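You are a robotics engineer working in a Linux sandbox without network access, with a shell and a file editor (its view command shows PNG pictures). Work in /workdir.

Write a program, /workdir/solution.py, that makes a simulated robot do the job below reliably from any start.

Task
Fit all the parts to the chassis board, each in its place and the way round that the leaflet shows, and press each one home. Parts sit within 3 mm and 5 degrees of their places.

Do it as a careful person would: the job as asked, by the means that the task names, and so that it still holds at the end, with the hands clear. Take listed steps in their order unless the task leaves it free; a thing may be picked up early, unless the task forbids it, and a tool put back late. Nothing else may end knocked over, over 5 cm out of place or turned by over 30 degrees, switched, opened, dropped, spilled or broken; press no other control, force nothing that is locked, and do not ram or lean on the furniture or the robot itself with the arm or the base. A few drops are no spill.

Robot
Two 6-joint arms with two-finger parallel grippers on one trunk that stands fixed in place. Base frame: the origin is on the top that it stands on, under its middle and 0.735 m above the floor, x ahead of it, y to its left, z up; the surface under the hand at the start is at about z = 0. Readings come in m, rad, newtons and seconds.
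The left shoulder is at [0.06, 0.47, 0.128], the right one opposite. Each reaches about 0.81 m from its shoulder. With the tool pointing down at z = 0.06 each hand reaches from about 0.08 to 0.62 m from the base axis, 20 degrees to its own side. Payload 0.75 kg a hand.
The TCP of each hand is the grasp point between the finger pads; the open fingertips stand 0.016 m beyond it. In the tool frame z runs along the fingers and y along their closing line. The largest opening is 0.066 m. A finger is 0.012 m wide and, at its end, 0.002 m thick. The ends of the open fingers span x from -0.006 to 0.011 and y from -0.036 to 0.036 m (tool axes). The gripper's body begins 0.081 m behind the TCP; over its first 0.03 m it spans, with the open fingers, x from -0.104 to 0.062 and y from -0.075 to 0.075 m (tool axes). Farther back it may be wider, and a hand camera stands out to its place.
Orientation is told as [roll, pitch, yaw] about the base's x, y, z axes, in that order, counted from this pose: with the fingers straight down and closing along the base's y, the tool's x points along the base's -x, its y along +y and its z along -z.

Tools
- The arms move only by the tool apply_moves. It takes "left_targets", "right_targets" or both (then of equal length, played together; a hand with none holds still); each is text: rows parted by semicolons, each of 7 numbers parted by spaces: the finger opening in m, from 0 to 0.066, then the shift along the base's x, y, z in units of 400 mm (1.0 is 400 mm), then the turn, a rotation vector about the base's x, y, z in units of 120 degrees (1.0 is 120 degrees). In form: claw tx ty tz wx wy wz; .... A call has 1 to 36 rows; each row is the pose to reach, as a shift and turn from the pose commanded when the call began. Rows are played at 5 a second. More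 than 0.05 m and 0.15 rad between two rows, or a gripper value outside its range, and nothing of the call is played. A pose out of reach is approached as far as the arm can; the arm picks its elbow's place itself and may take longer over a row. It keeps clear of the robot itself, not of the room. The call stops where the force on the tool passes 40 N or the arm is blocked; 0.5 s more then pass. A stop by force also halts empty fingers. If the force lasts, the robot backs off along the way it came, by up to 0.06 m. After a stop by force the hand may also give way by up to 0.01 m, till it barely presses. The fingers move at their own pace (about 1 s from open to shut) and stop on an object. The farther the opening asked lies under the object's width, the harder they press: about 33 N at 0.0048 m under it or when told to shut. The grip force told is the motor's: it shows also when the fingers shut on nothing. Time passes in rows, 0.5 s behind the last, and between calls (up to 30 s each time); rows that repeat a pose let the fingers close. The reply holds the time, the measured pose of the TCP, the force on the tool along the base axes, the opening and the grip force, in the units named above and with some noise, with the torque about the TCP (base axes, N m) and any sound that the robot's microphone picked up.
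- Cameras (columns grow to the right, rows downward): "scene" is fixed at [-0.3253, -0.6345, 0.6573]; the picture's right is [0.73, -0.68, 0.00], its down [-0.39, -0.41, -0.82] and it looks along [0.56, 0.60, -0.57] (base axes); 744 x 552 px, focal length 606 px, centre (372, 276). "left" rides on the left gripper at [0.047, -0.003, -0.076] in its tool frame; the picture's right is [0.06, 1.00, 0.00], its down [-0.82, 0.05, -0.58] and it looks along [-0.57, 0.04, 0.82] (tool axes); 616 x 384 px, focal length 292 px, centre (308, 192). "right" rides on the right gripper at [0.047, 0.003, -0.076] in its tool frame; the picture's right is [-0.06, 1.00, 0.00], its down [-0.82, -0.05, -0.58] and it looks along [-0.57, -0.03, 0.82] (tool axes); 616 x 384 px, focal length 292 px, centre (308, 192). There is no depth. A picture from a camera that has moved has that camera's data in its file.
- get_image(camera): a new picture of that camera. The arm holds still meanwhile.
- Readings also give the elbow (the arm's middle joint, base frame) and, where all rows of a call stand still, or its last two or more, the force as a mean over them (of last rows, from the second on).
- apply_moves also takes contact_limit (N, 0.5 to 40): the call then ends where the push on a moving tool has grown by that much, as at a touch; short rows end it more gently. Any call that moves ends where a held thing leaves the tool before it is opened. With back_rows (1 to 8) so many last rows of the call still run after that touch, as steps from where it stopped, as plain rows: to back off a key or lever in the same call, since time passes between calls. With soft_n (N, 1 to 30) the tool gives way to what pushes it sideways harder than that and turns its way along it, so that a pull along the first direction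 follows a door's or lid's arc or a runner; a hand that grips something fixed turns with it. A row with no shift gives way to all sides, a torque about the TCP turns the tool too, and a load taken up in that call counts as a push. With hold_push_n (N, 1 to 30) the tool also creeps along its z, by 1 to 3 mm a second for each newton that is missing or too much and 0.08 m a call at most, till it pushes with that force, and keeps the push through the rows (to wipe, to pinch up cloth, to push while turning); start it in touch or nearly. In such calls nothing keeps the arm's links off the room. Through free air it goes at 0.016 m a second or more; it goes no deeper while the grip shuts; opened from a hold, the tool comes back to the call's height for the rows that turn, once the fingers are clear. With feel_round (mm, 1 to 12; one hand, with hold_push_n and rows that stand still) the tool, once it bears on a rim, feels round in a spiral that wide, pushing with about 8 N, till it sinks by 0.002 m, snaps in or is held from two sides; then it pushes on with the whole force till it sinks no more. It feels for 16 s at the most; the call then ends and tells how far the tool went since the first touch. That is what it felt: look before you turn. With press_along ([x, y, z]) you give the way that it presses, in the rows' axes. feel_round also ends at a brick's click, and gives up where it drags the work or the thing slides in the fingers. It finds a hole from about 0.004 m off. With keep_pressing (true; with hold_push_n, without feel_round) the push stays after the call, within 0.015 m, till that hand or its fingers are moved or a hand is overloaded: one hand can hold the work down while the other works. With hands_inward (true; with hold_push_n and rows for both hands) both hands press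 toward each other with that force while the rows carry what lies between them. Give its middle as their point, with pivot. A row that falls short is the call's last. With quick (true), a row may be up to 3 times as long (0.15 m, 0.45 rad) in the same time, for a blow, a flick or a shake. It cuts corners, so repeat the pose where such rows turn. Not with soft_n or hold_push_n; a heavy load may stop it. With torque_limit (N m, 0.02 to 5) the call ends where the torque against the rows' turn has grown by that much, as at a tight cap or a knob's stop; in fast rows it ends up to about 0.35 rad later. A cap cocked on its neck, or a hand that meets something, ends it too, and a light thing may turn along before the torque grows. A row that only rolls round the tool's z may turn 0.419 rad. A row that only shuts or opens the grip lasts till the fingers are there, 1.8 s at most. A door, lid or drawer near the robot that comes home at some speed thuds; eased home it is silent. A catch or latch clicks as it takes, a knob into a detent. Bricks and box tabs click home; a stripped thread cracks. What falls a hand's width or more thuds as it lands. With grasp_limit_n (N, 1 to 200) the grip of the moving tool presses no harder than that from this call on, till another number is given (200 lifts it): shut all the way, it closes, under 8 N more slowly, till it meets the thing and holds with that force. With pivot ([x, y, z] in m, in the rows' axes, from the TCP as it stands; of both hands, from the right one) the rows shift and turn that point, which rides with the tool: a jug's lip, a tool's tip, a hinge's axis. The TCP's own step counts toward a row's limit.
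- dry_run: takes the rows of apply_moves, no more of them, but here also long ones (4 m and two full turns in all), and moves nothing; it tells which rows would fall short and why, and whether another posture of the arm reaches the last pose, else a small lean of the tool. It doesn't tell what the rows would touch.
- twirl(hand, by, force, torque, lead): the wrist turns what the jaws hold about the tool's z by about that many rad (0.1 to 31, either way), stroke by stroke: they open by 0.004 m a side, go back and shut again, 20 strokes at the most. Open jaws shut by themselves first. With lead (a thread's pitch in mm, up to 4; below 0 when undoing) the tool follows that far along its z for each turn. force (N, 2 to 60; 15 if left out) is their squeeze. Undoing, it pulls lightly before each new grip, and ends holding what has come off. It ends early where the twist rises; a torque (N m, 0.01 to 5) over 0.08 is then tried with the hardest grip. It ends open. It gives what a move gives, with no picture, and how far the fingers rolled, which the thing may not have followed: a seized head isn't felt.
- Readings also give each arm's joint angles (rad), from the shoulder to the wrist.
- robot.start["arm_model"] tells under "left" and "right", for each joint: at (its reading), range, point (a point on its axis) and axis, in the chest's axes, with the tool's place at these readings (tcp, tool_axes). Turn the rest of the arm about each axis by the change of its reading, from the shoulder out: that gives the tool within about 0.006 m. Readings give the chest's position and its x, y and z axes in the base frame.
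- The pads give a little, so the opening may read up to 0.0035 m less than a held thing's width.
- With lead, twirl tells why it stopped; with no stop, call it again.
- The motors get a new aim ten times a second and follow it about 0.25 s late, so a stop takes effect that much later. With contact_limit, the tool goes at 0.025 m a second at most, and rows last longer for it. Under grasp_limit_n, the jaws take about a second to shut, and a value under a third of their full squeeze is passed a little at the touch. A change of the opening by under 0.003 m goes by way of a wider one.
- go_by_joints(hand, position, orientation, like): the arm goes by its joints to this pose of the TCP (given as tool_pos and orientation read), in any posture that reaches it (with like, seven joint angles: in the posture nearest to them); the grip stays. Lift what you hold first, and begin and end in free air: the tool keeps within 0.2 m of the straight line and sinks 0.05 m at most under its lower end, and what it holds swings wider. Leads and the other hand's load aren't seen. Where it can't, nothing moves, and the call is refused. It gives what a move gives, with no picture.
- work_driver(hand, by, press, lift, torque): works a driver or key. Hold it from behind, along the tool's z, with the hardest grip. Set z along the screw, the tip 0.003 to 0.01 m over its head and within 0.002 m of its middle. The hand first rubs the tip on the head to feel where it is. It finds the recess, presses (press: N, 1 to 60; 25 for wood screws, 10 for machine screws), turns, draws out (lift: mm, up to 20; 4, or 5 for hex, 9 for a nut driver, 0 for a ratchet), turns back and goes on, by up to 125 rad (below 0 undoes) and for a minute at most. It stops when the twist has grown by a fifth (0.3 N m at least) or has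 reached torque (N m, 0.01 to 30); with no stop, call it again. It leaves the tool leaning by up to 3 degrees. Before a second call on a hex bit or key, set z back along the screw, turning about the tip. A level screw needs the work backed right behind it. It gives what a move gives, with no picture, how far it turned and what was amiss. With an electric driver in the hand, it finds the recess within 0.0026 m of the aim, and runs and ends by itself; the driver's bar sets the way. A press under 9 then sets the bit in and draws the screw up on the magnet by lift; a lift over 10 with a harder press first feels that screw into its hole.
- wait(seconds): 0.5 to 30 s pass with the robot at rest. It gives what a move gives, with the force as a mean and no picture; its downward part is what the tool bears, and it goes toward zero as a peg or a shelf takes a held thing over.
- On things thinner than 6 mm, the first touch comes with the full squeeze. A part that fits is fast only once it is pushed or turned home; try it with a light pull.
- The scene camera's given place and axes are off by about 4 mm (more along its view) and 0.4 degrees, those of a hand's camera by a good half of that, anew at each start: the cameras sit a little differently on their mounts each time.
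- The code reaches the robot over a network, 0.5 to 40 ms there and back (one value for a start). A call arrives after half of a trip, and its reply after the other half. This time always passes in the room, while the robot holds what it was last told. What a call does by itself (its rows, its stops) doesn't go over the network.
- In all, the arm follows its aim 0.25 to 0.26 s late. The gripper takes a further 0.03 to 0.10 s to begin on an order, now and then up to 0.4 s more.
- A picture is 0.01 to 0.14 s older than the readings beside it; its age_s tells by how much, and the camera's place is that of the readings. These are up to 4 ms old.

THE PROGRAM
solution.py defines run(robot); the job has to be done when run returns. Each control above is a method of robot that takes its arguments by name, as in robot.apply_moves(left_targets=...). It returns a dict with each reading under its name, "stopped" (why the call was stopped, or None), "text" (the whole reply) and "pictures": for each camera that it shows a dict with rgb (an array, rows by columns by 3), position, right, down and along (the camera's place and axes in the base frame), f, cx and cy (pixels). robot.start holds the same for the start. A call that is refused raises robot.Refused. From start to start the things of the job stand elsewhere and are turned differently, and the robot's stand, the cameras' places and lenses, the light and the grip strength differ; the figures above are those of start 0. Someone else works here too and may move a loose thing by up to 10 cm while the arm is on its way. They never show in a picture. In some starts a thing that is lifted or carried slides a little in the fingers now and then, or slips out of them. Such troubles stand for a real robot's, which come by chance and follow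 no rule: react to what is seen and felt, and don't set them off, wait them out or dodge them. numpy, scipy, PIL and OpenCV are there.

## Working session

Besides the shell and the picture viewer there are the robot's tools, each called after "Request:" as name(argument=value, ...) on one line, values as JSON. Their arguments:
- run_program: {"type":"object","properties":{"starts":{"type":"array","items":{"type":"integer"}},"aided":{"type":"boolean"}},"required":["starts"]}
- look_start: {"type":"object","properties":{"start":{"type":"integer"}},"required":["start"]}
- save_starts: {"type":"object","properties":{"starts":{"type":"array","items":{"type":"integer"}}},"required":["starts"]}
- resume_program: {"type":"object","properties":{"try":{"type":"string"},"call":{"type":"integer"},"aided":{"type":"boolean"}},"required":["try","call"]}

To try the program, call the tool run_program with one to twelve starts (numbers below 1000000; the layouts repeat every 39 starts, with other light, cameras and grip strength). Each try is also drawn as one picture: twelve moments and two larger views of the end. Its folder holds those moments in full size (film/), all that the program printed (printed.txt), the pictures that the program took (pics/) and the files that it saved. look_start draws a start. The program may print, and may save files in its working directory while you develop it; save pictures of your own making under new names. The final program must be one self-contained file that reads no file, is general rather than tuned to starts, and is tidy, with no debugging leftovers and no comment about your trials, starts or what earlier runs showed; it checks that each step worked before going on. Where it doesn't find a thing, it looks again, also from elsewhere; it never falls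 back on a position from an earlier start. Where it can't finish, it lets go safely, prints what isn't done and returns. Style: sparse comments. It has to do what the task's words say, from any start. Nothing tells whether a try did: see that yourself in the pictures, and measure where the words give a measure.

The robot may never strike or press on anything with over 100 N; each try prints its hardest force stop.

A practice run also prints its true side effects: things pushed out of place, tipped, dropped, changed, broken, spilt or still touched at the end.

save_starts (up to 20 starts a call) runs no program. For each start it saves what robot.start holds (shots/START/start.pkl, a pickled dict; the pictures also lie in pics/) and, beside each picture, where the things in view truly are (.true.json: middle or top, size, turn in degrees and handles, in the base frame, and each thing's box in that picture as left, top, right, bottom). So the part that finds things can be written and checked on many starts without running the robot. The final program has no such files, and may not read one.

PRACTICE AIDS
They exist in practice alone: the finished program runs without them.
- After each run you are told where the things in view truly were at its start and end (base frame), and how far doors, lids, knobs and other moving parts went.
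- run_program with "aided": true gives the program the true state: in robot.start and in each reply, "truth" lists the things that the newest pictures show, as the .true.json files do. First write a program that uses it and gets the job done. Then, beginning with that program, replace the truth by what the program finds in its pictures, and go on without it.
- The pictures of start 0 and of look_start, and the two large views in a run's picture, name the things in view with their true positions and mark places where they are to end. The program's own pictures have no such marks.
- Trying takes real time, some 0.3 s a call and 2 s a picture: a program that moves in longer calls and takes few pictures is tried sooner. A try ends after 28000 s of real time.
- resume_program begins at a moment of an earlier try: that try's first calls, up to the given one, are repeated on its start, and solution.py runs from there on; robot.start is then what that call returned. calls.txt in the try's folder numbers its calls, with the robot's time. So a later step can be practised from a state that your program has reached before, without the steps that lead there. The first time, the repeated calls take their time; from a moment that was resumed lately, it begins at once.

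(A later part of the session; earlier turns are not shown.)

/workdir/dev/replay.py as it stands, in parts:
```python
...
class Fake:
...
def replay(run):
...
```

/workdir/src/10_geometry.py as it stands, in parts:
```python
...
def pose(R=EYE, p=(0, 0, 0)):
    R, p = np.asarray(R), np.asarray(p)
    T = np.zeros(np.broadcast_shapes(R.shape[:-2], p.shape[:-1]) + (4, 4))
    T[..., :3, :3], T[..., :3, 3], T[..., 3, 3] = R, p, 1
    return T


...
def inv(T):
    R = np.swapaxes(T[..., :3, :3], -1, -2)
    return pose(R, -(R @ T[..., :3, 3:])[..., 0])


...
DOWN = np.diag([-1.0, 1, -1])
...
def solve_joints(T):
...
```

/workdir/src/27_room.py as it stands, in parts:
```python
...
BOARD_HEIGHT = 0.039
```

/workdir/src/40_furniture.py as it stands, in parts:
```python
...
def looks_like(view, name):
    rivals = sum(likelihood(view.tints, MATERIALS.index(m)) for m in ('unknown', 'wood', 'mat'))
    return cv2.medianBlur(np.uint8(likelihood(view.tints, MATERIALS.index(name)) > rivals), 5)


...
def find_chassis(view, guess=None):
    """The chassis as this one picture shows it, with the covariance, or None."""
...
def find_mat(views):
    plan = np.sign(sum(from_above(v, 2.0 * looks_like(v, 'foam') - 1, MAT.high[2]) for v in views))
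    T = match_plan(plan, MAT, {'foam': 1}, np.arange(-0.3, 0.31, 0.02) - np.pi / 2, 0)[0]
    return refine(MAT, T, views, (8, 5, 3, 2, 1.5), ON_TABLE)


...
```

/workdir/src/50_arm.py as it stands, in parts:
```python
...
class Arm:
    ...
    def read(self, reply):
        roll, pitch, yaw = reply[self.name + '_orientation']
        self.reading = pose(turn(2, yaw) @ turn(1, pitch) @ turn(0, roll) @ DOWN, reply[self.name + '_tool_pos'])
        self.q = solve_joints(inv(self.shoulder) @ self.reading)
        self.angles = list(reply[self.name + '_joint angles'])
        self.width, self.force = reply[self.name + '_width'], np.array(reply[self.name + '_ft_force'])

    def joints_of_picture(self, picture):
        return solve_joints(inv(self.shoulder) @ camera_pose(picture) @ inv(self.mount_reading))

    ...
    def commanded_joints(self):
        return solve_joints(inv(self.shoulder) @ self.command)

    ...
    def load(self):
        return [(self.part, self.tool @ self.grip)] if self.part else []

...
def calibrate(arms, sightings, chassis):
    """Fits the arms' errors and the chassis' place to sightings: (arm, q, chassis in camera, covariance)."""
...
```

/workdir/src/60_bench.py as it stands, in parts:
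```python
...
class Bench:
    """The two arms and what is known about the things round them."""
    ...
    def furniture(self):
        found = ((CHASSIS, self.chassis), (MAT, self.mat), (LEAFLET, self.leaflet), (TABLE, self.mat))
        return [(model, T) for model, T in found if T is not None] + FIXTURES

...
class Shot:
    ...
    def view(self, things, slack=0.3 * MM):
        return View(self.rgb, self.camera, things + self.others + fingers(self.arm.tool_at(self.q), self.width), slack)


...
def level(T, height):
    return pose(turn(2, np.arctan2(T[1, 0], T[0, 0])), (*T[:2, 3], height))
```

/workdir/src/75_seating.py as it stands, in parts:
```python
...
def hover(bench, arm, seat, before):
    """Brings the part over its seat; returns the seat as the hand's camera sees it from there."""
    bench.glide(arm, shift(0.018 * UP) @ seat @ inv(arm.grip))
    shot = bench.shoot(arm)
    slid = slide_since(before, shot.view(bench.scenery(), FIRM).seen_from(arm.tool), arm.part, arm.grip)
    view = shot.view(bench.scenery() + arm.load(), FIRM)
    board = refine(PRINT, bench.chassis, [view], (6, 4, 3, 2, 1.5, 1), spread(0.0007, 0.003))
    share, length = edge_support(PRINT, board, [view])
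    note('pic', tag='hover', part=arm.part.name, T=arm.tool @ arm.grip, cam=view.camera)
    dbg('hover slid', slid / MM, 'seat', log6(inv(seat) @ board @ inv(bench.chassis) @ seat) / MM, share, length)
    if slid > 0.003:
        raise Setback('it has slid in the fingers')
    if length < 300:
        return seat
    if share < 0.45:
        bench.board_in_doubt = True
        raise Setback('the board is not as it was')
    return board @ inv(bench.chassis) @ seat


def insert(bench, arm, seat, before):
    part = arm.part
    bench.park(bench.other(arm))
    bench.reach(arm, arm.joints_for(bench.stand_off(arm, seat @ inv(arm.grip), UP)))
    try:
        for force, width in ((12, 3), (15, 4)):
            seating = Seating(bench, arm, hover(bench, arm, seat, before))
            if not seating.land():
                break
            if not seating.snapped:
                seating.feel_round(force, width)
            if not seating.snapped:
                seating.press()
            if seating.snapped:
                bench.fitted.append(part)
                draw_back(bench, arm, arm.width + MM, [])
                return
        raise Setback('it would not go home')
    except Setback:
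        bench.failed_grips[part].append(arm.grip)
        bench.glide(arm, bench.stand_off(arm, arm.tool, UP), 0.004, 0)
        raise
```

```bash
cd /workdir && ls runs/015_start13 runs/015_start13/film | head -40; head -c 5000 runs/015_start13/dbg.txt; cat dev/calls.py dev/im.py dev/replay.py
```

```text
runs/015_start13:
calls.txt
dbg.txt
film
film.png
pics
printed.txt
solution.py

runs/015_start13/film:
00_0s.png
01_338s.png
02_1014s.png
03_2354s.png
04_3954s.png
05_5970s.png
06_8146s.png
07_11112s.png
08_13681s.png
09_16807s.png
10_19610s.png
11_23956s.png
[67] scan [ 0.48 -0.    0.01] 0.76769185 True
[69] scan [ 0.15 -0.    0.01] 0.7283542 True
[71] scan [ 0.55 -0.    0.01] 0.31864566 True
[73] scan [ 0.42 -0.    0.01] 0.18563908 True
[76] scan [0.29 0.69 0.03] 1.0000001 True
[78] scan [0.35 0.32 0.02] 0.99926466 True
[80] scan [0.2  0.19 0.02] 0.8992608 True
[82] scan [0.15 0.61 0.01] 0.7935206 True
[84] scan [0.46 0.58 0.02] 0.7873999 True
[86] scan [0.22 0.4  0.02] 0.7010172 True
[88] scan [0.53 0.26 0.01] 0.61029476 True
[90] scan [0.43 0.46 0.02] 0.46438885 True
[93] scan [0.11 0.31 0.01] 0.42487425 True
[95] scan [0.42 0.08 0.01] 0.17366174 True
[101] examine [216. 368.  17.] 0.89 
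[101]    sight [('delay line', 0.92), ('short chip', 0.32), ('long chip', 0.32), ('thermistor', -0.12), ('tuner', 0.01), ('fuse carrier', -0.13)]
[108] examine [272. 268.  29.] 0.89 
[108]    sight [('blue capacitor', 0.26), ('blue card', 0.66), ('relay', 0.11), ('brown capacitor', 0.04), ('fuse carrier', -0.62), ('thermistor', -0.54)]
[116] examine [188.  40.   5.] 0.86 
[116]    sight [('silver heat sink', 0.32), ('blue capacitor', 0.09), ('brown capacitor', 0.03), ('tuner', 0.63), ('long chip', 0.34), ('short chip', 0.37)]
[125] examine [188.  -8.   5.] 0.94 
[125]    sight [('silver heat sink', 0.33), ('brown capacitor', 0.05), ('blue capacitor', 0.1), ('long chip', 0.31), ('short chip', 0.28), ('tuner', 0.56)]
[133] examine [188.  20.   5.] 0.94 
[133]    sight [('silver heat sink', 0.43), ('brown capacitor', 0.1), ('blue capacitor', 0.06), ('short chip', 0.43), ('long chip', 0.34), ('tuner', 0.64)]
[139] examine [496. 372.   5.] 0.84 
[139]    sight [('gold heat sink', 0.72), ('short chip', 0.31), ('fuse carrier', 0.25), ('mains choke', 0.28), ('long chip', 0.32), ('yellow transformer', -0.01)]
[147] examine [444. 356.  17.] 0.84 
[147]    sight [('long chip', 0.27), ('short chip', 0.37), ('flyback transformer', 0.56), ('yellow transformer', 0.2), ('mains choke', 0.22), ('fuse carrier', 0.15)]
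[154] examine [484. 356.   5.] 0.8 
[154]    sight [('gold heat sink', 0.74), ('long chip', 0.24), ('short chip', 0.23), ('fuse carrier', 0.08), ('yellow transformer', 0.18), ('mains choke', 0.17)]
[162] examine [420. 192.  29.] 0.81 
[162]    sight [('green card', 0.68), ('short chip', 0.34), ('thermistor', 0.13), ('long chip', 0.38), ('fuse carrier', 0.15), ('tuner', 0.24)]
[168] examine [196. 184.  17.] 0.69 
[168]    sight [('brown capacitor', 0.69), ('short chip', 0.61), ('fuse carrier', 0.1), ('long chip', 0.27), ('silver heat sink', 0.23), ('mains choke', 0.17)]
[176] examine [200. -24.   5.] 0.77 
[176]    sight [('silver heat sink', 0.33), ('brown capacitor', 0.03), ('blue capacitor', 0.09), ('long chip', 0.27), ('tuner', 0.52)]
[176] ===== green card
[184] LOCATED green card [419.3  207.5   45.18] moved [-0.13 -0.35 -0.06] up [-0.01  0.    1.  ] share 0.7 lead 2.99
[184] pick left 3.05 pad [-0.    1.   40.85] spare 14.0
[188] pre [-0.11  0.12  0.05] 0.55 share 0.66 8.0
[190] settled 2 [1.74 0.82]
[191] width 1.2 for 2.0
[203] inspect left [-0.03 -0.08 -0.89] [-0.49  0.56 -0.17] share 0.72 lead 2.79 squint [-0.05  0.07  0.05] rest [0.32 0.33 0.6 ]
[203] held cost [0.75] seat [2.18] pad [-0.24  0.7  38.96] up [-0.01 -0.01 -1.  ] pass None
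[209] slides 1.92 0.53 6.18 0.54
[209] hover slid 1.92 seat [-0.27  0.12 -0.19  1.01  2.64 -0.13] 0.94 2953.26
[213] settled 4 [0.97 2.14 1.95 0.66]
[214] peck [-0.23  0.68  5.52] 6.1
[215]    reply {'stopped': 'stopped in row 2 (left hand): it sank and bears again, or is held from two sides; the commanded pose is now the measured one', 'the left tool went since the first touch': [-0.0004, 0.0002, -0.0032], 'heard': 'snap'}
[216] rub feel [0.26 0.66 1.59] -3.5
[218] ===== red card
[223] scan [ 0.48 -0.    0.01] 0.76769185 True
[226] scan [ 0.15 -0.    0.01] 0.72714275 True
[229] scan [ 0.43 -0.    0.01] 0.36371356 True
[231] scan [ 0.2  -0.    0.01] 0.25035417 True
[233]    reply {'stopped': 'stopped in row 19 (left hand): the force on the tool passed its limit at 46 N (the readings are from after the stop); the commanded pose is now the measured one'}
[237]    reply {'stopped': 'stopped in row 19 (left hand): the force on the tool passed its limit at 49 N (the readings are from after the stop); the commanded pose is now the measured one'}
[241]    reply {'stopped': 'stopped in row 19 (left hand): the force on the tool passed its limit at 55 N (the readings are from after the stop); the commanded pose is now the measured one'}
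[245]    reply {'stopped': 'stopped in row 17 (left hand): the force on the tool passed its limit at 51 N (the readings are from after the stop); the commanded pose is now the measured one'}
[249]    reply {'stopped': 'stopped in row 22 (left hand): the force on the tool passed its limit at 55 N (the readings are from after the stop); the commanded pose is now the measured one'}
[253]    reply {'stopped': 'stopped in row 20 (left hand): the force on the tool passed its limit at 47 N (the readings are from after the# calls.py RUN from to
import pickle,sys,numpy as np
L=[e for e in pickle.load(open(f'/workdir/runs/{sys.argv[1]}/log.pkl','rb')) if e[0]!='note']
for n in range(int(sys.argv[2]),int(sys.argv[3])+1):
    k,kw,r=L[n]; a='left' if 'left' in str(kw) else 'right'
    if k=='wait': a=last
    last=a
    if a+'_tool_pos' in r: print(n,k[:5],a[0],len(kw.get(a+'_targets','').split(';')),(np.array(r[a+'_tool_pos'])*1000).round(1).tolist(),np.round(r[a+'_ft_force']).astype(int).tolist(),round(r[a+'_width']*1000,1),(r['stopped'] or '')[:20],r.get('heard') or '')
    else: print(n,k,kw)
# im.py RUN:n,n .. whole pictures (last picture at or before call n)
import pickle,sys,numpy as np,cv2
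T=[]
for a in sys.argv[1:]:
    run,ns=a.split(':'); L=[e for e in pickle.load(open(f'/workdir/runs/{run}/log.pkl','rb')) if e[0]!='note']
    for n in map(int,ns.split(',')):
        while L[n][0]!='get_image': n-=1
        im=cv2.imdecode(list(L[n][2]['pictures'].values())[0]['rgb'],1)[...,::-1].copy(); cv2.putText(im,f'{run[9:]}:{n}',(4,16),0,.6,(0,255,255),2); T.append(cv2.resize(im,(493,307),interpolation=cv2.INTER_AREA))
c=min(3,len(T))
while len(T)%c: T.append(T[0]*0)
cv2.imwrite('/workdir/tmp/m.png',np.vstack([np.hstack(T[i:i+c]) for i in range(0,len(T),c)]))
exec(open('/workdir/dev/lib.py').read())
def dbg(*a): pass
def note(*a,**k): pass
class Fake:
    def __init__(s,start): s.start=start
def things(rep):
    t=rep.get('truth') or []; t=t['things'] if isinstance(t,dict) else t
    return {NAMES.get(x['name'],x['name']):x for x in t}
def replay(run):
    L=pickle.load(open(f'/workdir/runs/{run}/log.pkl','rb')); b=Bench(Fake(L[0][2])); shots={}; n=-1; notes=[]; qs={}
    for e in L:
        if e[0]=='note' and e[1]=='cal':
            for a,x in zip(b.arms,e[2]['e']): a.errors=x
    for e in L:
        if e[0]=='note': notes.append((n,e[1],e[2])); continue
        n+=1
        if e[0]=='get_image':
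            if e[1]['camera']=='scene': continue
            arm=b.arms[e[1]['camera']=='right']; p=e[2]['pictures'][arm.name]; arm.q=arm.joints_of_picture(p)
            shots[n]=Shot(cv2.imdecode(p['rgb'],1),arm,arm.q,arm.width,b.other(arm).body(),pose()); shots[n].truth=things(e[2])
        elif 'left_tool_pos' in e[2]:
            for a in b.arms: a.read(e[2])
            qs[n]=[a.q for a in b.arms]
    for n,k,d in notes:
        if k=='cal':
            for a,x in zip(b.arms,d['e']): a.errors=x
            b.chassis=d['ch']; b.mat=d.get('mat'); b.leaflet=d.get('leaflet'); b.ncal=n
    return b,shots,notes,qs
```

View /workdir/runs/015_start13/film.png

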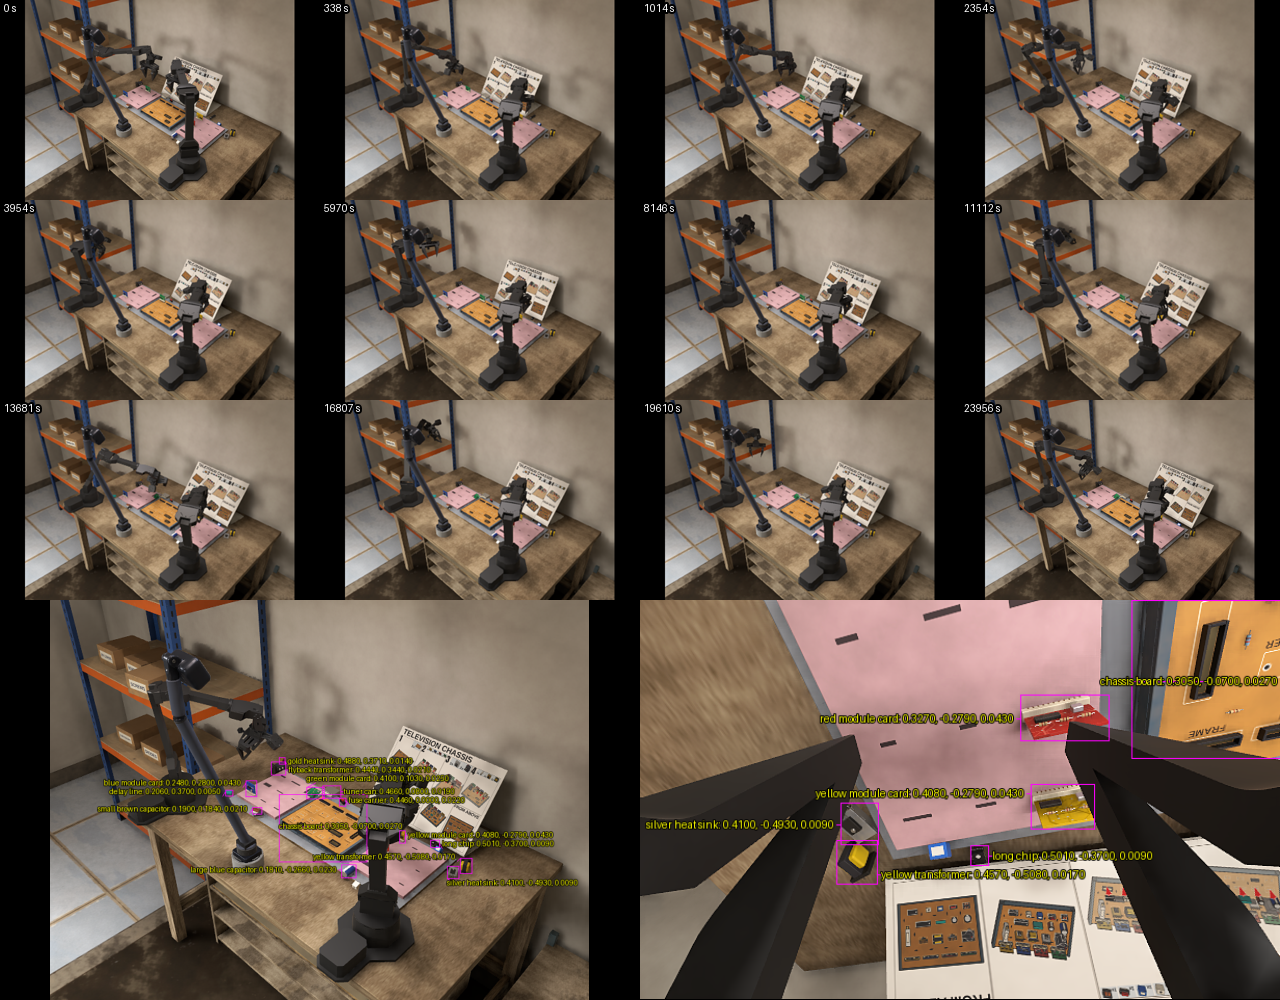

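```bash
cd /workdir && ls runs/015_start13/pics | head -60 | tr '\n' ' '; ls runs/015_start13/pics | wc -l; cat runs/015_start13/pics/$(ls runs/015_start13/pics | grep json | sed -n 5p); head -12 runs/015_start13/calls.txt | cut -c1-150; cat dev/lib.py | head -40
```

```text
000_left.json 000_left.png 000_right.json 000_right.png 000_scene.json 000_scene.png 006_left.json 006_left.png 011_left.json 011_left.png 014_left.json 014_left.png 019_left.json 019_left.png 022_left.json 022_left.png 024_left.json 024_left.png 027_left.json 027_left.png 029_left.json 029_left.png 035_left.json 035_left.png 037_left.json 037_left.png 040_left.json 040_left.png 044_right.json 044_right.png 048_right.json 048_right.png 051_right.json 051_right.png 055_right.json 055_right.png 058_right.json 058_right.png 060_right.json 060_right.png 067_right.json 067_right.png 069_right.json 069_right.png 072_right.json 072_right.png 074_right.json 074_right.png 079_right.json 079_right.png 082_right.json 082_right.png 087_right.json 087_right.png 089_right.json 089_right.png 092_right.json 092_right.png 094_right.json 094_right.png 1516
{"position": [0.1989, 0.0105, 0.2432], "right": [-0.8751, -0.4468, -0.1858], "down": [-0.4113, 0.8891, -0.2007], "along": [0.2549, -0.0992, -0.9619], "f": 291.5, "cx": 308.0, "cy": 192.0, "age_s": 0.039}1 0.8 s go_by_joints
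2 3.8 s apply_moves
3 4.6 s go_by_joints
4 5.8 s apply_moves
5 5.8 s get_image
6 10.7 s apply_moves
7 14.1 s apply_moves
8 16.1 s apply_moves
9 16.1 s get_image
10 21.2 s apply_moves
11 21.2 s get_image
12 25.9 s apply_moves
import os
os.environ['OPENBLAS_NUM_THREADS']='1'
import glob, pickle, sys, time
for _f in sorted(glob.glob('/workdir/src/*.py')): exec(compile(open(_f).read(),_f,'exec'))
sys.path.insert(0,'/workdir'); from mont import mont
np.set_printoptions(precision=3,suppress=True,linewidth=190); cv2.setNumThreads(1)
NAMES={'green module card':'green card','red module card':'red card','blue module card':'blue card','yellow module card':'yellow card','tuner can':'tuner','large blue capacitor':'blue capacitor','small brown capacitor':'brown capacitor','blue relay':'relay','white thermistor':'thermistor'}
PART={p.name:p for p in PARTS}
STARTS=(0,35,21,15,20,29,5,8,14)
KK=np.array([[291.5,0,307.5],[0,291.5,191.5],[0,0,1]])
def crop(img,C,p,span,n=230,items=(),K=KK):
    z=np.array(p)-C[:3,3]; d=np.linalg.norm(z); z/=d; x=unit(np.cross(C[:3,1],z)); R=np.c_[x,np.cross(z,x),z]
    Kv=np.array([[n*d/span,0,n/2-.5],[0,n*d/span,n/2-.5],[0,0,1]])
    im=cv2.warpPerspective(img,K@C[:3,:3].T@R@np.linalg.inv(Kv),(n,n),flags=cv2.INTER_CUBIC|cv2.WARP_INVERSE_MAP)
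    im=(255*(im/max(120,np.percentile(im,99.5))).clip(0,1)**.7).astype(np.uint8)
    return overlay(im,pose(R,C[:3,3]),items,Kv)
def overlay(im,C,items,K=KK,col=(0,255,0)):
    im=np.ascontiguousarray(im).astype(np.uint8)
    for m,T in items:
        M=inv(C)@T; P=apply(M,m.visible_edges(inv(M)[:3,3])[0])@K.T; P=P[P[:,2]>.01]
        for x,y in (P[:,:2]/P[:,2:]).round().astype(int):
            if 0<=x<im.shape[1] and 0<=y<im.shape[0]: im[y,x]=col
    return im
def shapefit(model,inst,reach=1.5,show=True,free=1.0):
    """inst: [(T,views)] -> suggested lo/hi of each solid"""
    n=len(model.solids); lo=np.array([s.corners.min(0) for s in model.solids]); hi=np.array([s.corners.max(0) for s in model.solids])
    data=[]
    for T,views in inst:
        R=[]
        for k,v in enumerate(views):
            p,pull,off,st,ln,o=v.find_edges(model,T,reach); a=((p-lo[o])/(hi-lo)[o]).clip(0,1)
            J=np.zeros((len(p),n,6)); J[np.arange(len(p)),o]=np.c_[pull*(1-a),pull*a]
            N=np.zeros((len(p),6+3*len(views))); N[:,:3]=pull; N[:,3:6]=np.cross(p,pull); N[:,6+3*k:9+3*k]=-pull@T[:3,:3].T@v.camera[:3,:3]*(.0005,.0005,0)
            R.append(np.c_[J.reshape(len(p),6*n),N,off,st*ln])
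        R=np.concatenate(R); data.append([R[:,:6*n],R[:,6*n:-2],R[:,-2],R[:,-1],R[:,-2]])
    for sc in (1,.6,.4,.4):
        A=np.eye(6*n)/(free*MM)**2; b=np.zeros(6*n); back=[]
        for J,N,e,w0,r in data:
            w=w0/(1+(r/sc/reach)**2)/4; Hn=np.linalg.inv(N.T*w@N+np.diag([1]*6+[2.]*(N.shape[1]-6))); B=J.T*w@N
            A+=J.T*w@J-B@Hn@B.T; b+=J.T*w@e-B@Hn@(N.T*w@e); back.append(Hn@(N.T*w))
```

```bash
cd /workdir && cat src/15_colours.py src/30_views.py; cat > dev/t20.py <<'E'
exec(open('/workdir/dev/replay.py').read())
import json
st=pickle.load(open('/workdir/shots/13/start.pkl','rb')); b=Bench(Fake(st))
fs=sorted(glob.glob('/workdir/runs/015_start13/pics/*.json'),key=lambda f:int(f.split('/')[-1].split('_')[0]))[3:34]
shots=[];sg=[];ims=[]
for f in fs:
    p=json.load(open(f)); arm=b.arms['right' in f.split('/')[-1]]; rgb=cv2.imread(f[:-4]+'png')[...,::-1].copy()
    arm.q=arm.joints_of_picture(p); s=Shot(rgb,arm,arm.q,.066,[],pose()); v=s.view([],1e-6)
    found=find_chassis(v,None); shots.append(s)
    print(f[-14:],found is not None, looks_like(v,'foam').mean().round(2), looks_like(v,'pcb').mean().round(2))
    if found:
        sg.append((arm,arm.q,inv(v.camera)@found[0],found[1]))
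        if b.chassis is None: b.chassis=level(found[0],BOARD_HEIGHT)
        b.chassis=calibrate(b.arms,sg,b.chassis)
    if arm.name=='right' and len(ims)<12:
        im=rgb[...,::-1].copy(); im[looks_like(v,'foam')>0]=(255,0,0); ims.append(cv2.resize(im,(308,192)))
print(b.chassis[:3,3],[a.errors[:6] for a in b.arms])
print(find_mat([s.view(b.furniture()) for s in shots[:27]]))
cv2.imwrite('/workdir/tmp/m.png',np.vstack([np.hstack(ims[i:i+4]) for i in (0,4,8)]))
E
python3 dev/t20.py
```

```text
# ---------------------------------------------------------------- colours

# Mean tint (log brightness, red against blue, green), then the spread of brightness, saturation and hue.
TINTS = {
    'unknown': (4.2, 0.25, 0.0, 0.9, 0.4, 0.3),
    'wood': (4.45, 0.56, 0.08, 0.36, 0.06, 0.025),
    'mat': (4.65, 0.12, -0.02, 0.38, 0.045, 0.02),
    'ply': (3.7, 0.82, 0.17, 0.42, 0.22, 0.05),
    'foam': (5.0, 0.33, -0.24, 0.34, 0.05, 0.025),
    'pocket': (4.2, 0.3, -0.15, 0.36, 0.07, 0.06),
    'pcb': (4.9, 0.95, 0.22, 0.3, 0.15, 0.05),
    'silk': (5.1, 0.6, 0.15, 0.3, 0.2, 0.05),
    'hole': (4.2, 0.4, 0.05, 0.5, 0.2, 0.05),
    'rail': (4.0, 0.03, -0.02, 0.45, 0.11, 0.045),
    'paper': (4.9, 0.29, 0.03, 0.45, 0.12, 0.025),
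    'robot': (3.4, 0.3, -0.03, 0.48, 0.11, 0.07),
    'black': (3.7, 0.24, -0.04, 0.38, 0.11, 0.07),
    'cream': (4.95, 0.3, 0.02, 0.38, 0.12, 0.045),
    'red': (4.1, 1.35, -0.87, 0.4, 0.4, 0.08),
    'green': (4.2, -0.25, 1.2, 0.38, 0.4, 0.2),
    'blue': (4.0, -0.62, -0.34, 0.35, 0.23, 0.13),
    'azure': (4.4, -0.88, -0.07, 0.32, 0.2, 0.1),
    'yellow': (4.3, 1.65, 1.05, 0.38, 0.55, 0.14),
    'gold': (4.3, 1.25, 0.6, 0.48, 0.3, 0.08),
    'silver': (4.5, 0.21, -0.01, 0.5, 0.09, 0.03),
    'mirror': (4.6, 0.28, -0.01, 0.42, 0.13, 0.06),
    'brass': (4.5, 0.7, 0.17, 0.38, 0.15, 0.08),
    'copper': (3.9, 1.41, 0.04, 0.48, 0.27, 0.12),
    'brown': (4.0, 0.96, -0.11, 0.33, 0.19, 0.07),
    'teal': (4.5, -0.79, 0.97, 0.32, 0.3, 0.07),
    'pin': (4.6, 0.25, 0.0, 0.45, 0.15, 0.045),
    'legs': (4.0, 0.34, 0.01, 0.42, 0.17, 0.06),
}
MATERIALS = list(TINTS)
SHINY = [MATERIALS.index(m) for m in ('silver', 'mirror', 'pin', 'legs', 'brass')]
SHEEN = {'silk': 1, 'hole': -1}
TINT_TABLE = np.array(list(TINTS.values()), np.float32)


def tint(rgb):
    r, g, b = np.moveaxis(np.log(np.maximum(rgb, 0) + 6), -1, 0)
    return np.stack([(r + g + b) / 3, r - b, 2 * g - r - b], -1)


def likelihood(tints, material):
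    mean, spread = TINT_TABLE[material, :3], TINT_TABLE[material, 3:]
    c, s = unit(mean[1:])
    d = (tints - mean) @ (np.float32([[1, 0, 0], [0, c, -s], [0, s, c]]) / spread)
    return (1 + dot(d, d) / 7) ** -5 / spread.prod()


# ---------------------------------------------------------------- pictures

WIDTH, HEIGHT, FOCAL = 616, 384, 291.5
LENS = np.array([[FOCAL, 0, (WIDTH - 1) / 2], [0, FOCAL, (HEIGHT - 1) / 2], [0, 0, 1]])
CAST = np.float32([0.6, 0.14, 0.08])
HALF_RAYS = np.stack(np.meshgrid(np.arange(0.5, WIDTH, 2), np.arange(0.5, HEIGHT, 2), 1), -1)[:, :, 0] @ np.linalg.inv(LENS).T


def pixels(points):
    return points[..., :2] / np.maximum(points[..., 2:], 1e-4) * FOCAL + LENS[:2, 2]


def pixel_motion(points):
    """Derivative of the pixels by the points, in the camera's frame."""
    J = np.zeros(points.shape[:-1] + (2, 3))
    J[..., 0, 0] = J[..., 1, 1] = 1
    J[..., 2] = -points[..., :2] / points[..., 2:]
    return J * FOCAL / points[..., 2:, None]


def sample(image, uv, method=cv2.INTER_LINEAR):
    if not uv.size:
        return np.zeros(uv.shape[:-1] + image.shape[2:], image.dtype)
    grid = np.clip(uv, -1000, 5000).astype(np.float32).reshape(len(uv), -1, 2)
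    return cv2.remap(image, grid, None, method, borderMode=cv2.BORDER_REPLICATE).reshape(uv.shape[:-1] + image.shape[2:])


def draw(camera, things, depth, material):
    for model, T in things:
        M = inv(camera) @ T
        for solid in model.solids:
            corners = apply(M, solid.corners)
            uv = pixels(corners) / 2
            (x0, y0), (x1, y1) = np.clip([uv.min(0), uv.max(0) + 2], 0, [WIDTH / 2, HEIGHT / 2]).astype(int)
            if x1 > x0 and y1 > y0 and corners[:, 2].max() > 0:
                window = np.s_[y0:y1, x0:x1]
                t = solid.hit(inv(M)[:3, 3], HALF_RAYS[window].reshape(-1, 3) @ M[:3, :3]).reshape(y1 - y0, -1)
                nearer = (t < depth[window]) & (t > 0)
                depth[window][nearer], material[window][nearer] = t[nearer], solid.material


class View:
    """A picture with the depth and the material that the known things have in it."""

    def __init__(self, rgb, camera, things, slack=0.3 * MM):
        self.rgb, self.camera, self.slack = rgb.astype(np.float32), camera, slack
        self.depth = np.full(HALF_RAYS.shape[:2], 9, np.float32)
        self.material = np.zeros(HALF_RAYS.shape[:2], np.uint8)
        draw(camera, things, self.depth, self.material)
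        hiding = self.depth - np.float32(0.005) * (self.material == MATERIALS.index('robot'))
        self.nearest = cv2.erode(hiding, np.ones((3, 3)), borderValue=0)

    @cached_property
    def tints(self):
        tints = tint(cv2.GaussianBlur(self.rgb, (0, 0), 0.7))
        known = np.isin(self.material, [MATERIALS.index(m) for m in ('wood', 'mat', 'foam')]) & (self.depth < 0.5)
        if known.sum() > 1500:
            tints -= np.median(tints[::2, ::2][known] - TINT_TABLE[self.material[known], :3], 0).clip(-CAST, CAST)
        return tints

    @cached_property
    def background(self):
        """How well the known things explain each pixel."""
        total = 0.3 * likelihood(self.tints, 0) + 0.02
        for material in np.unique(self.material):
            near = cv2.resize(cv2.dilate(np.uint8(self.material == material), np.ones((3, 3))), (WIDTH, HEIGHT)) > 0
            usual = likelihood(self.tints[near], material)
            if MATERIALS[material] in ('wood', 'mat', 'foam', 'pcb') and near.sum() > 12000:
                cast = np.median(self.tints[near][::7], 0) - TINT_TABLE[material, :3]
                usual = np.maximum(usual, likelihood(self.tints[near] - cast, material))
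            total[near] += usual
        return total

    @cached_property
    def oddness(self):
        """From 0 to 1, how sure it is that a pixel shows something other than the known things."""
        chance = 0.3 * likelihood(self.tints, 0) + 0.02
        rims = cv2.morphologyEx(self.material, cv2.MORPH_GRADIENT, np.ones((5, 5)))
        rims, board = (np.kron(mask, np.ones((2, 2), bool)) for mask in (rims > 0, self.material == MATERIALS.index('pcb')))
        ruffle = cv2.morphologyEx(self.tints[..., 0], cv2.MORPH_GRADIENT, np.ones((3, 3))) * ~(rims | board)
        known = self.background + board * likelihood(self.tints, MATERIALS.index('silk'))
        odd = np.maximum(chance / known, np.clip(ruffle / 0.15 - 1, 0, 1))
        return cv2.morphologyEx(cv2.medianBlur(np.float32(odd), 3), cv2.MORPH_CLOSE, np.ones((9, 9)))

    def seen_from(self, frame):
        view = copy.copy(self)
        view.camera = inv(frame) @ self.camera
        return view

    def nudged(self, offset):
        view = copy.copy(self)
        view.camera = self.camera @ shift(offset)
        return view

    def sees(self, points, tolerance=4 * MM):
        free = sample(self.nearest, pixels(points) / 2 - 0.25, cv2.INTER_NEAREST)
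        return (points[..., 2] > 0.03) & (points[..., 2] * 0.98 < free + tolerance)

    def find_edges(self, model, T, reach):
        """Searches across each edge of the model for the likeliest edge of the picture."""
        M = inv(self.camera) @ T
        point, along, distinct, owner = model.visible_edges(inv(M)[:3, 3])
        seen = self.sees(apply(M, point))
        point, along, distinct, owner = point[seen], along[seen], distinct[seen], owner[seen]
        local = apply(M, point)
        motion = pixel_motion(local) @ M[:3, :3]
        tangent = (motion @ along[..., None])[..., 0]
        length, tangent = norm(tangent), unit(tangent)
        normal = tangent[:, ::-1] * (1, -1)
        steps = np.arange(-2 * reach - 1.5, 2 * reach + 1.6, 0.5)
        line = pixels(local)[:, None] + steps[:, None] * normal[:, None]
        profile = sum(sample(self.rgb, line + k * tangent[:, None], cv2.INTER_CUBIC) for k in (-1.5, -0.5, 0.5, 1.5)) / 4
        change = profile[:, 3:] - profile[:, :-3]
        slope = norm(change) * (change.sum(-1) * model.sheen[owner, None] >= 0)
        contrast = slope / (norm(profile[:, 3:] + profile[:, :-3]) / 2 + 40)
        before, peak, after = slope[:, :-2], slope[:, 1:-1], slope[:, 2:]
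        offset = steps[1:-4] + 0.75 + 0.25 * (after - before) / np.maximum(2 * peak - before - after, 1e-6)
        strength = (contrast ** 2 / (contrast ** 2 + 0.1 ** 2))[:, 1:-1] * ((peak >= before) & (peak > after))
        best = np.arange(len(point)), (strength * np.exp(-0.5 * (offset / reach) ** 2)).argmax(1)
        pull = (normal[:, None] @ motion)[:, 0]
        return point, pull, np.clip(offset[best], -99, 99), strength[best], length * distinct, owner


def spread(length, angle):
    return (length,) * 3 + (angle,) * 3


def refine(model, T, views, reaches=(4, 3, 2, 1.5, 1, 1), doubt=spread(0.01, 0.3)):
    return fit_edges(model, T, views, reaches, doubt)[0]


def fit_edges(model, T, views, reaches, doubt):
    """Moves the model onto the pictures' edges; the cameras shift by their slack. Pose, covariance and shifts."""
    start, shifts = T, np.zeros((len(views), 3))
    prior = 1 / np.r_[doubt, np.outer([view.slack for view in views], (1, 1, 2.5)).ravel()] ** 2
    for reach in reaches:
        rows, errors, weights = [], [], []
        for k, view in enumerate(views):
            point, pull, offset, strength, length, _ = view.nudged(shifts[k]).find_edges(model, T, reach)
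            J = np.zeros((len(point), len(prior)))
            J[:, :3], J[:, 3:6] = pull, np.cross(point - model.centre, pull)
            J[:, 6 + 3 * k:9 + 3 * k] = -pull @ T[:3, :3].T @ view.camera[:3, :3]
            rows.append(J)
            errors.append(offset)
            weights.append(strength * length / reach ** 2)
        J, error, weight = map(np.concatenate, (rows, errors, weights))
        drift = np.r_[log6(about(-model.centre, inv(start) @ T)), shifts.ravel()]
        step = 0 * drift
        for scale in (1, 0.6, 0.4):
            w = weight / (1 + ((error - J @ step) / (scale * reach)) ** 2)
            step = np.linalg.solve(J.T * w @ J + np.diag(prior), J.T * w @ error - prior * drift)
        T, shifts = T @ about(model.centre, exp6(step[:6])), shifts + step[6:].reshape(-1, 3)
    return T, np.linalg.inv(J.T * w @ J + np.diag(prior))[:6, :6], shifts


def edge_support(model, T, views):
    """The share of the model's edges that the pictures show, and their length in pixels."""
    offset, strength, length = map(np.concatenate, zip(*[v.find_edges(model, T, 1.5)[2:5] for v in views]))
    return length @ ((strength > 0.15) & (abs(offset) < 1.3)) / (length.sum() + 1), length.sum()
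/006_left.json True 0.2 0.13
/011_left.json True 0.05 0.22
/014_left.json True 0.08 0.22
/019_left.json True 0.09 0.17
/022_left.json True 0.05 0.26
/024_left.json True 0.08 0.2
/027_left.json True 0.09 0.15
/029_left.json True 0.06 0.28
/035_left.json True 0.05 0.24
/037_left.json True 0.09 0.12
/040_left.json True 0.09 0.18
044_right.json True 0.07 0.16
048_right.json True 0.01 0.17
051_right.json True 0.02 0.19
055_right.json False 0.02 0.08
058_right.json True 0.01 0.21
060_right.json True 0.01 0.18
067_right.json True 0.01 0.24
069_right.json True 0.01 0.18
072_right.json False 0.04 0.04
074_right.json False 0.05 0.07
079_right.json True 0.01 0.22
082_right.json True 0.0 0.27
087_right.json True 0.02 0.18
089_right.json False 0.0 0.05
092_right.json True 0.03 0.14
094_right.json True 0.0 0.28
/098_left.json False 0.0 0.0
/100_left.json False 0.24 0.0
/103_left.json True 0.21 0.06
/105_left.json False 0.0 0.0
[ 0.31  -0.076  0.039] [array([ 0.001,  0.001, -0.007, -0.017, -0.032, -0.005]), array([ 0.002, -0.003,  0.003, -0.02 , -0.018, -0.002])]
[[-0.004  1.     0.     0.328]
 [-1.    -0.004  0.     0.488]
 [ 0.    -0.     1.     0.   ]
 [ 0.     0.     0.     1.   ]]
```

View /workdir/tmp/m.png

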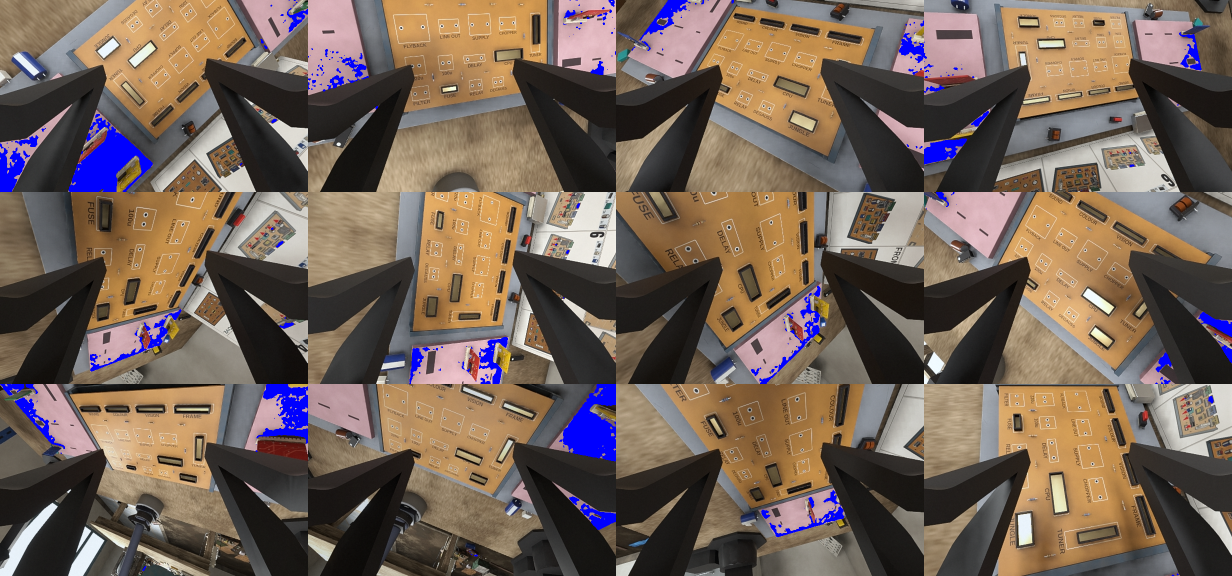

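```bash
cd /workdir
for s in 4 6 10 17 18 22 23 25 28; do echo == $s $(tail -2 runs/015_start$s/printed.txt | tr '\n' ' '); grep -v '^real\|^All\|^Not' runs/015_start$s/printed.txt | sort | uniq -c | sed 's/the fingers did not get hold of it/HOLD/;s/it has slid in the fingers/SLID/;s/it would not go home/HOME/' | tr -s ' ' | tr '\n' ';'; echo; done; grep -h "not settled" runs/015_start{4,6,10,17,18,22,28}/dbg.txt | head -50
```

```text
== 4 Not fitted: mains choke real 4374 in calls 3920, calls 1336 pics 368 sim 2773
 3 brown capacitor: HOLD; 1 fuse carrier: HOLD; 3 mains choke: no hand can get at it; 1 silver heat sink: HOLD; 1 yellow card: HOLD;
== 6 Not fitted: flyback transformer real 6777 in calls 6150, calls 1999 pics 584 sim 4256
 1 blue card: SLID; 1 flyback transformer: SLID; 1 flyback transformer: HOME; 1 gold heat sink: HOLD; 1 green card: SLID; 1 long chip: HOLD; 3 red card: SLID; 1 short chip: it is no longer where it was; 1 short chip: HOLD; 1 short chip: there is no free way for the arm; 1 silver heat sink: it slipped out of the fingers; 1 tuner: SLID; 2 tuner: HOLD; 1 yellow transformer: SLID;
== 10 All parts are fitted. real 5100 in calls 4571, calls 1542 pics 446 sim 3262
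 1 brown capacitor: HOLD; 1 long chip: HOLD; 1 mains choke: HOLD; 1 red card: SLID; 1 thermistor: HOLD;
== 17 All parts are fitted. real 4326 in calls 3859, calls 1281 pics 370 sim 2682
 2 gold heat sink: HOLD; 1 tuner: HOLD;
== 18 All parts are fitted. real 5433 in calls 4941, calls 1618 pics 435 sim 3334
 1 blue capacitor: HOLD; 1 blue capacitor: there is no free way for the arm; 2 fuse carrier: HOLD; 3 long chip: SLID; 1 mains choke: HOLD; 1 short chip: HOLD; 1 short chip: there is no free way for the arm;
== 22 All parts are fitted. real 10331 in calls 9729, calls 2762 pics 698 sim 5882
 1 blue capacitor: HOLD; 5 delay line: HOME; 1 delay line: HOLD; 1 flyback transformer: it is no longer where it was; 1 fuse carrier: HOLD; 1 green card: SLID; 21 tuner: HOME; 2 yellow card: SLID; 1 yellow card: HOME;
== 23 All parts are fitted. real 7605 in calls 6967, calls 2473 pics 664 sim 5054
 1 blue capacitor: SLID; 1 brown capacitor: HOLD; 1 flyback transformer: SLID; 2 flyback transformer: it slipped out of the fingers; 1 flyback transformer: HOME; 18 flyback transformer: HOLD; 1 mains choke: HOLD; 1 relay: HOLD; 13 silver heat sink: HOLD; 3 thermistor: HOLD; 6 yellow card: HOLD;
== 25 Not fitted: mains choke real 12786 in calls 11865, calls 4626 pics 1229 sim 9348
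 21 blue capacitor: HOLD; 13 brown capacitor: HOLD; 13 delay line: HOLD; 1 fuse carrier: SLID; 2 fuse carrier: HOLD; 25 gold heat sink: HOLD; 1 gold heat sink: there is no free way for the arm; 14 long chip: HOLD; 3 mains choke: no hand can get at it; 1 red card: SLID; 4 short chip: HOME; 4 short chip: HOLD; 4 thermistor: HOLD; 26 tuner: HOLD; 21 yellow transformer: HOLD;
== 28 All parts are fitted. real 5156 in calls 4691, calls 1529 pics 423 sim 3228
 2 blue card: SLID; 2 blue card: HOME; 1 fuse carrier: HOLD; 1 green card: SLID; 1 thermistor: it is no longer where it was; 1 thermistor: HOLD;
[377] not settled [4.25 2.59 3.56] [ 2.46 -0.02  4.29]
[532] not settled [2.22 2.02 1.99 2.27 2.65 2.28 2.35 2.28 2.48 3.03 2.53 2.63] [ 1.91 -1.48  1.72]
[632] not settled [3.91 3.57 4.37] [2.91 1.98 4.32]
[741] not settled [3.19 2.84 3.12] [ 0.78 -2.98  0.85]
[1088] not settled [4.48 0.5  2.34 2.01 1.62 1.53 3.15 2.19 2.22 2.87 2.74 2.19] [ 0.75 -1.79 -1.69]
[1294] not settled [4.8  3.42 3.2  3.21] [ 1.37 -2.88  0.6 ]
[847] not settled [2.98 3.01 2.27] [1.71 0.11 2.47]
[952] not settled [3.17 3.24 2.86] [-0.21 -1.05 -4.42]
[967] not settled [2.07 3.33 3.23] [ 0.76 -0.71 -5.1 ]
[1237] not settled [10.49  8.13  7.05  6.78] [5.27 0.48 7.06]
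[1613] not settled [8.41 8.34 6.96] [ 5.65 -0.4   6.74]
[1102] not settled [3.61 3.44 3.31] [ 1.73 -2.78  0.85]
[1254] not settled [5.06 4.33 3.32 3.37] [ 1.49 -2.98 -0.91]
[1424] not settled [4.36 3.18 3.06] [ 2.6   1.5  -0.98]
[605] not settled [5.46 3.18 2.12 2.12 2.16] [ 1.21  0.69 -2.75]
[624] not settled [2.42 2.28 2.14] [ 1.38  1.54 -0.89]
[710] not settled [2.68 2.25 2.15] [-1.25 -1.43 -1.68]
[841] not settled [3.43 2.72 2.9 ] [ 0.09  1.34 -4.29]
[944] not settled [2.74 2.53 2.1 ] [-0.89 -1.6  -1.7 ]
[767] not settled [4.82 4.88 3.87] [ 2.92 -0.99 -3.9 ]
[1108] not settled [5.09 4.35 3.78] [ 2.28 -2.37  3.1 ]
[1198] not settled [3.15 3.45 3.07] [ 0.35 -3.04 -0.48]
[1214] not settled [5.2  5.56 4.2 ] [ 2.31 -3.44 -1.08]
[1528] not settled [5.08 3.19 2.48 2.6 ] [-0.63  2.49  0.71]
[807] not settled [5.03 1.14 1.05 3.94 3.02 2.74 4.47 6.14 6.71 5.6  3.24 4.22] [2.8  2.22 3.74]
[1353] not settled [2.04 3.4  3.63] [ 1.06 -3.07  2.7 ]
[1377] not settled [4.41 2.28 3.22] [-1.51  2.65 -1.69]
[1861] not settled [7.97 6.67 6.21] [2.43 1.77 9.04]
[1968] not settled [4.16 4.08 3.85] [0.56 2.49 4.81]
[2272] not settled [5.24 3.39 2.   2.24 2.12] [-2.06 -0.07 -0.81]
[2402] not settled [3.48 2.95 3.3 ] [ 2.71  1.81 -0.83]
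[2668] not settled [2.14 3.56 2.14] [-0.59 -1.67 -1.99]
[559] not settled [2.3  2.72 2.55] [-1.4  -1.54 -2.48]
[1209] not settled [5.91 4.87 4.98] [-3.61  0.69 -5.59]
[1416] not settled [3.46 3.22 3.57] [ 0.36 -2.67  3.89]
```

```bash
cd /workdir && cat src/10_geometry.py | sed -n 1,160p | grep -n "def \|^[A-Z_]* =\|^import\|^from" ; sed -n '/def gravity_torque/,/^$/p' src/10_geometry.py; sed -n '/def straight/,/^$/p' src/10_geometry.py
cat > dev/slim.py <<'E'
# slim.py RUN.. -> tmp/slim_RUN.pkl: per call (kind, arm, qcmd, q, rows, stopped, extra)
exec(open('/workdir/dev/replay.py').read())
for run in sys.argv[1:]:
    L=pickle.load(open(f'/workdir/runs/{run}/log.pkl','rb')); b=Bench(Fake(L[0][2])); out=[]; n=-1; notes=[]
    for k,kw,r in L:
        if k=='note': notes.append((n,kw,r)); continue
        n+=1
        if k in('get_image','start'): out.append(dict(n=n,k=k)); continue
        for a in b.arms: a.read(r)
        if k=='wait': out.append(dict(n=n,k=k,t=r['t'])); continue
        a=b.arms['right' in str(list(kw))+str(kw.get('hand'))]
        if k=='go_by_joints':
            a.command=pose(Rotation.from_euler('xyz',kw['orientation']).as_matrix()@DOWN,kw['position']); path=a.commanded_joints[None]; op=None
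        else:
            rows=np.array([[float(x) for x in row.split()] for row in kw[a.name+'_targets'].split(';')])
            P=pose(Rotation.from_rotvec(rows[:,4:]*np.radians(120)).as_matrix()@a.command[:3,:3],a.command[:3,3]+rows[:,1:4]*.4); a.command=P[-1]; path=solve_joints(inv(a.shoulder)@P); op=rows[-1,0]
        out.append(dict(n=n,k=k,arm=a.name,path=path,q=a.q,t=r['t'],stop=r['stopped'],force=a.force,width=a.width,op=op,heard=r.get('heard'),opt=[x for x in kw if 'targets' not in x]))
        if r['stopped']: a.command=a.reading
    pickle.dump((out,notes),open(f'/workdir/tmp/slim_{run}.pkl','wb')); del L
E
for s in 4 6 10 17 18 22 23 25 28; do python3 dev/slim.py 015_start$s; done
grep -n "not settled" runs/015_start25/dbg.txt | sed -n '1,6p;60,64p'; grep -n "not settled" runs/015_start23/dbg.txt | sed -n '1,3p;14,17p'
```

```text
6:import copy
7:import itertools
8:from functools import cached_property, lru_cache
10:import cv2
11:import numpy as np
12:from scipy import ndimage
13:from scipy.sparse.csgraph import dijkstra
14:from scipy.spatial import ConvexHull, cKDTree
15:from scipy.spatial.transform import Rotation
17:MM = 0.001
18:EYE = np.eye(3)
19:UP = EYE[2]
24:def pose(R=EYE, p=(0, 0, 0)):
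31:def shift(p):
35:def inv(T):
40:def apply(T, points):
44:def at(T, point):
48:def norm(v):
52:def dot(a, b):
56:def unit(v):
61:def turn(axis, angle):
71:def rotation(vector):
75:def exp6(v):
79:def log6(T):
83:def angle_between(A, B):
88:def about(point, T):
92:def straight(A, B, length, angle):
99:def sphere_points(n):
105:def facing(direction, roll):
110:DOWN = np.diag([-1.0, 1, -1])
111:LINK_TO_TOOL = turn(1, np.pi / 2)
113:JOINT_LOW = np.array([-3.0, -1.75, -1.09, -2.95, 0.3, -2.98])
114:JOINT_HIGH = np.array([3.0, 1.19, 1.47, 2.95, 2.13, 2.98])
115:LINK_MASSES = (0.79, 0.32, 0.41, 0.115, 0.70)
118:def chain(q):
132:def solve_joints(T):
144:def joint_room(q):
148:def gravity_torque(q):
def gravity_torque(q):
    axes, points, tool = chain(q)
    elbow, wrist = points[2], points[4]
    centres = [0.68 * elbow, elbow + 0.35 * (wrist - elbow), elbow + 0.84 * (wrist - elbow),
               wrist + 0.047 * tool[:3, 2], wrist + 0.115 * tool[:3, 2] - 0.024 * tool[:3, 0]]
    torque = np.zeros(6)
    for link, (mass, centre) in enumerate(zip(LINK_MASSES, centres), 2):
        torque[:link] += dot(axes, np.cross(centre - points, -9.81 * mass * UP))[:link]
    return torque
def straight(A, B, length, angle):
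    """Poses that lead from A to B in steps no greater than these."""
    way = log6(inv(A) @ B)
    count = int(max(norm(way[:3]) / length, norm(way[3:]) / angle)) + 1
    return list(A @ exp6(np.arange(1, count + 1)[:, None] / count * way))

178:[602] not settled [6.94 7.27 7.15] [-2.99  5.91 -4.49]
185:[620] not settled [6.53 2.8  3.49 2.91] [-1.26  2.22 -2.33]
192:[637] not settled [4.54 4.24 4.4 ] [ 2.6   3.53 -0.65]
199:[662] not settled [4.88 3.42 1.38 3.23 2.91 4.27 2.58 2.4  2.28 2.37 2.51 2.46] [ 0.58  2.3  -1.06]
206:[679] not settled [3.46 4.22 3.37] [ 1.92  2.66 -1.27]
213:[695] not settled [3.49 3.63 5.12] [3.92 3.07 1.97]
649:[1975] not settled [8.57 8.26 7.96] [ 1.44  6.6  -7.01]
656:[1995] not settled [8.24 6.43 6.5 ] [ 1.38  4.75 -7.03]
663:[2016] not settled [8.68 7.55 7.39] [ 5.94  2.95 -5.44]
670:[2039] not settled [14.07  8.39  8.13  7.59] [ 0.82  6.32 -6.88]
677:[2060] not settled [9.77 9.23 9.19] [ 5.2   6.97 -4.96]
121:[405] not settled [7.   5.81 5.47] [-2.03  0.11 -8.46]
128:[422] not settled [5.55 4.07 3.58 3.42] [-0.62  2.04 -4.46]
135:[440] not settled [5.75 5.4  4.04] [-2.58  0.89 -4.97]
275:[844] not settled [4.37 3.4  4.12] [-3.17  2.36 -1.96]
282:[858] not settled [7.75 7.43 7.39] [ -1.93  -1.97 -11.43]
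289:[874] not settled [8.07 2.55 2.73 3.79] [-3.36  1.17 -2.18]
296:[890] not settled [6.46 3.16 2.3  2.36] [-1.19  1.92 -1.16]
```

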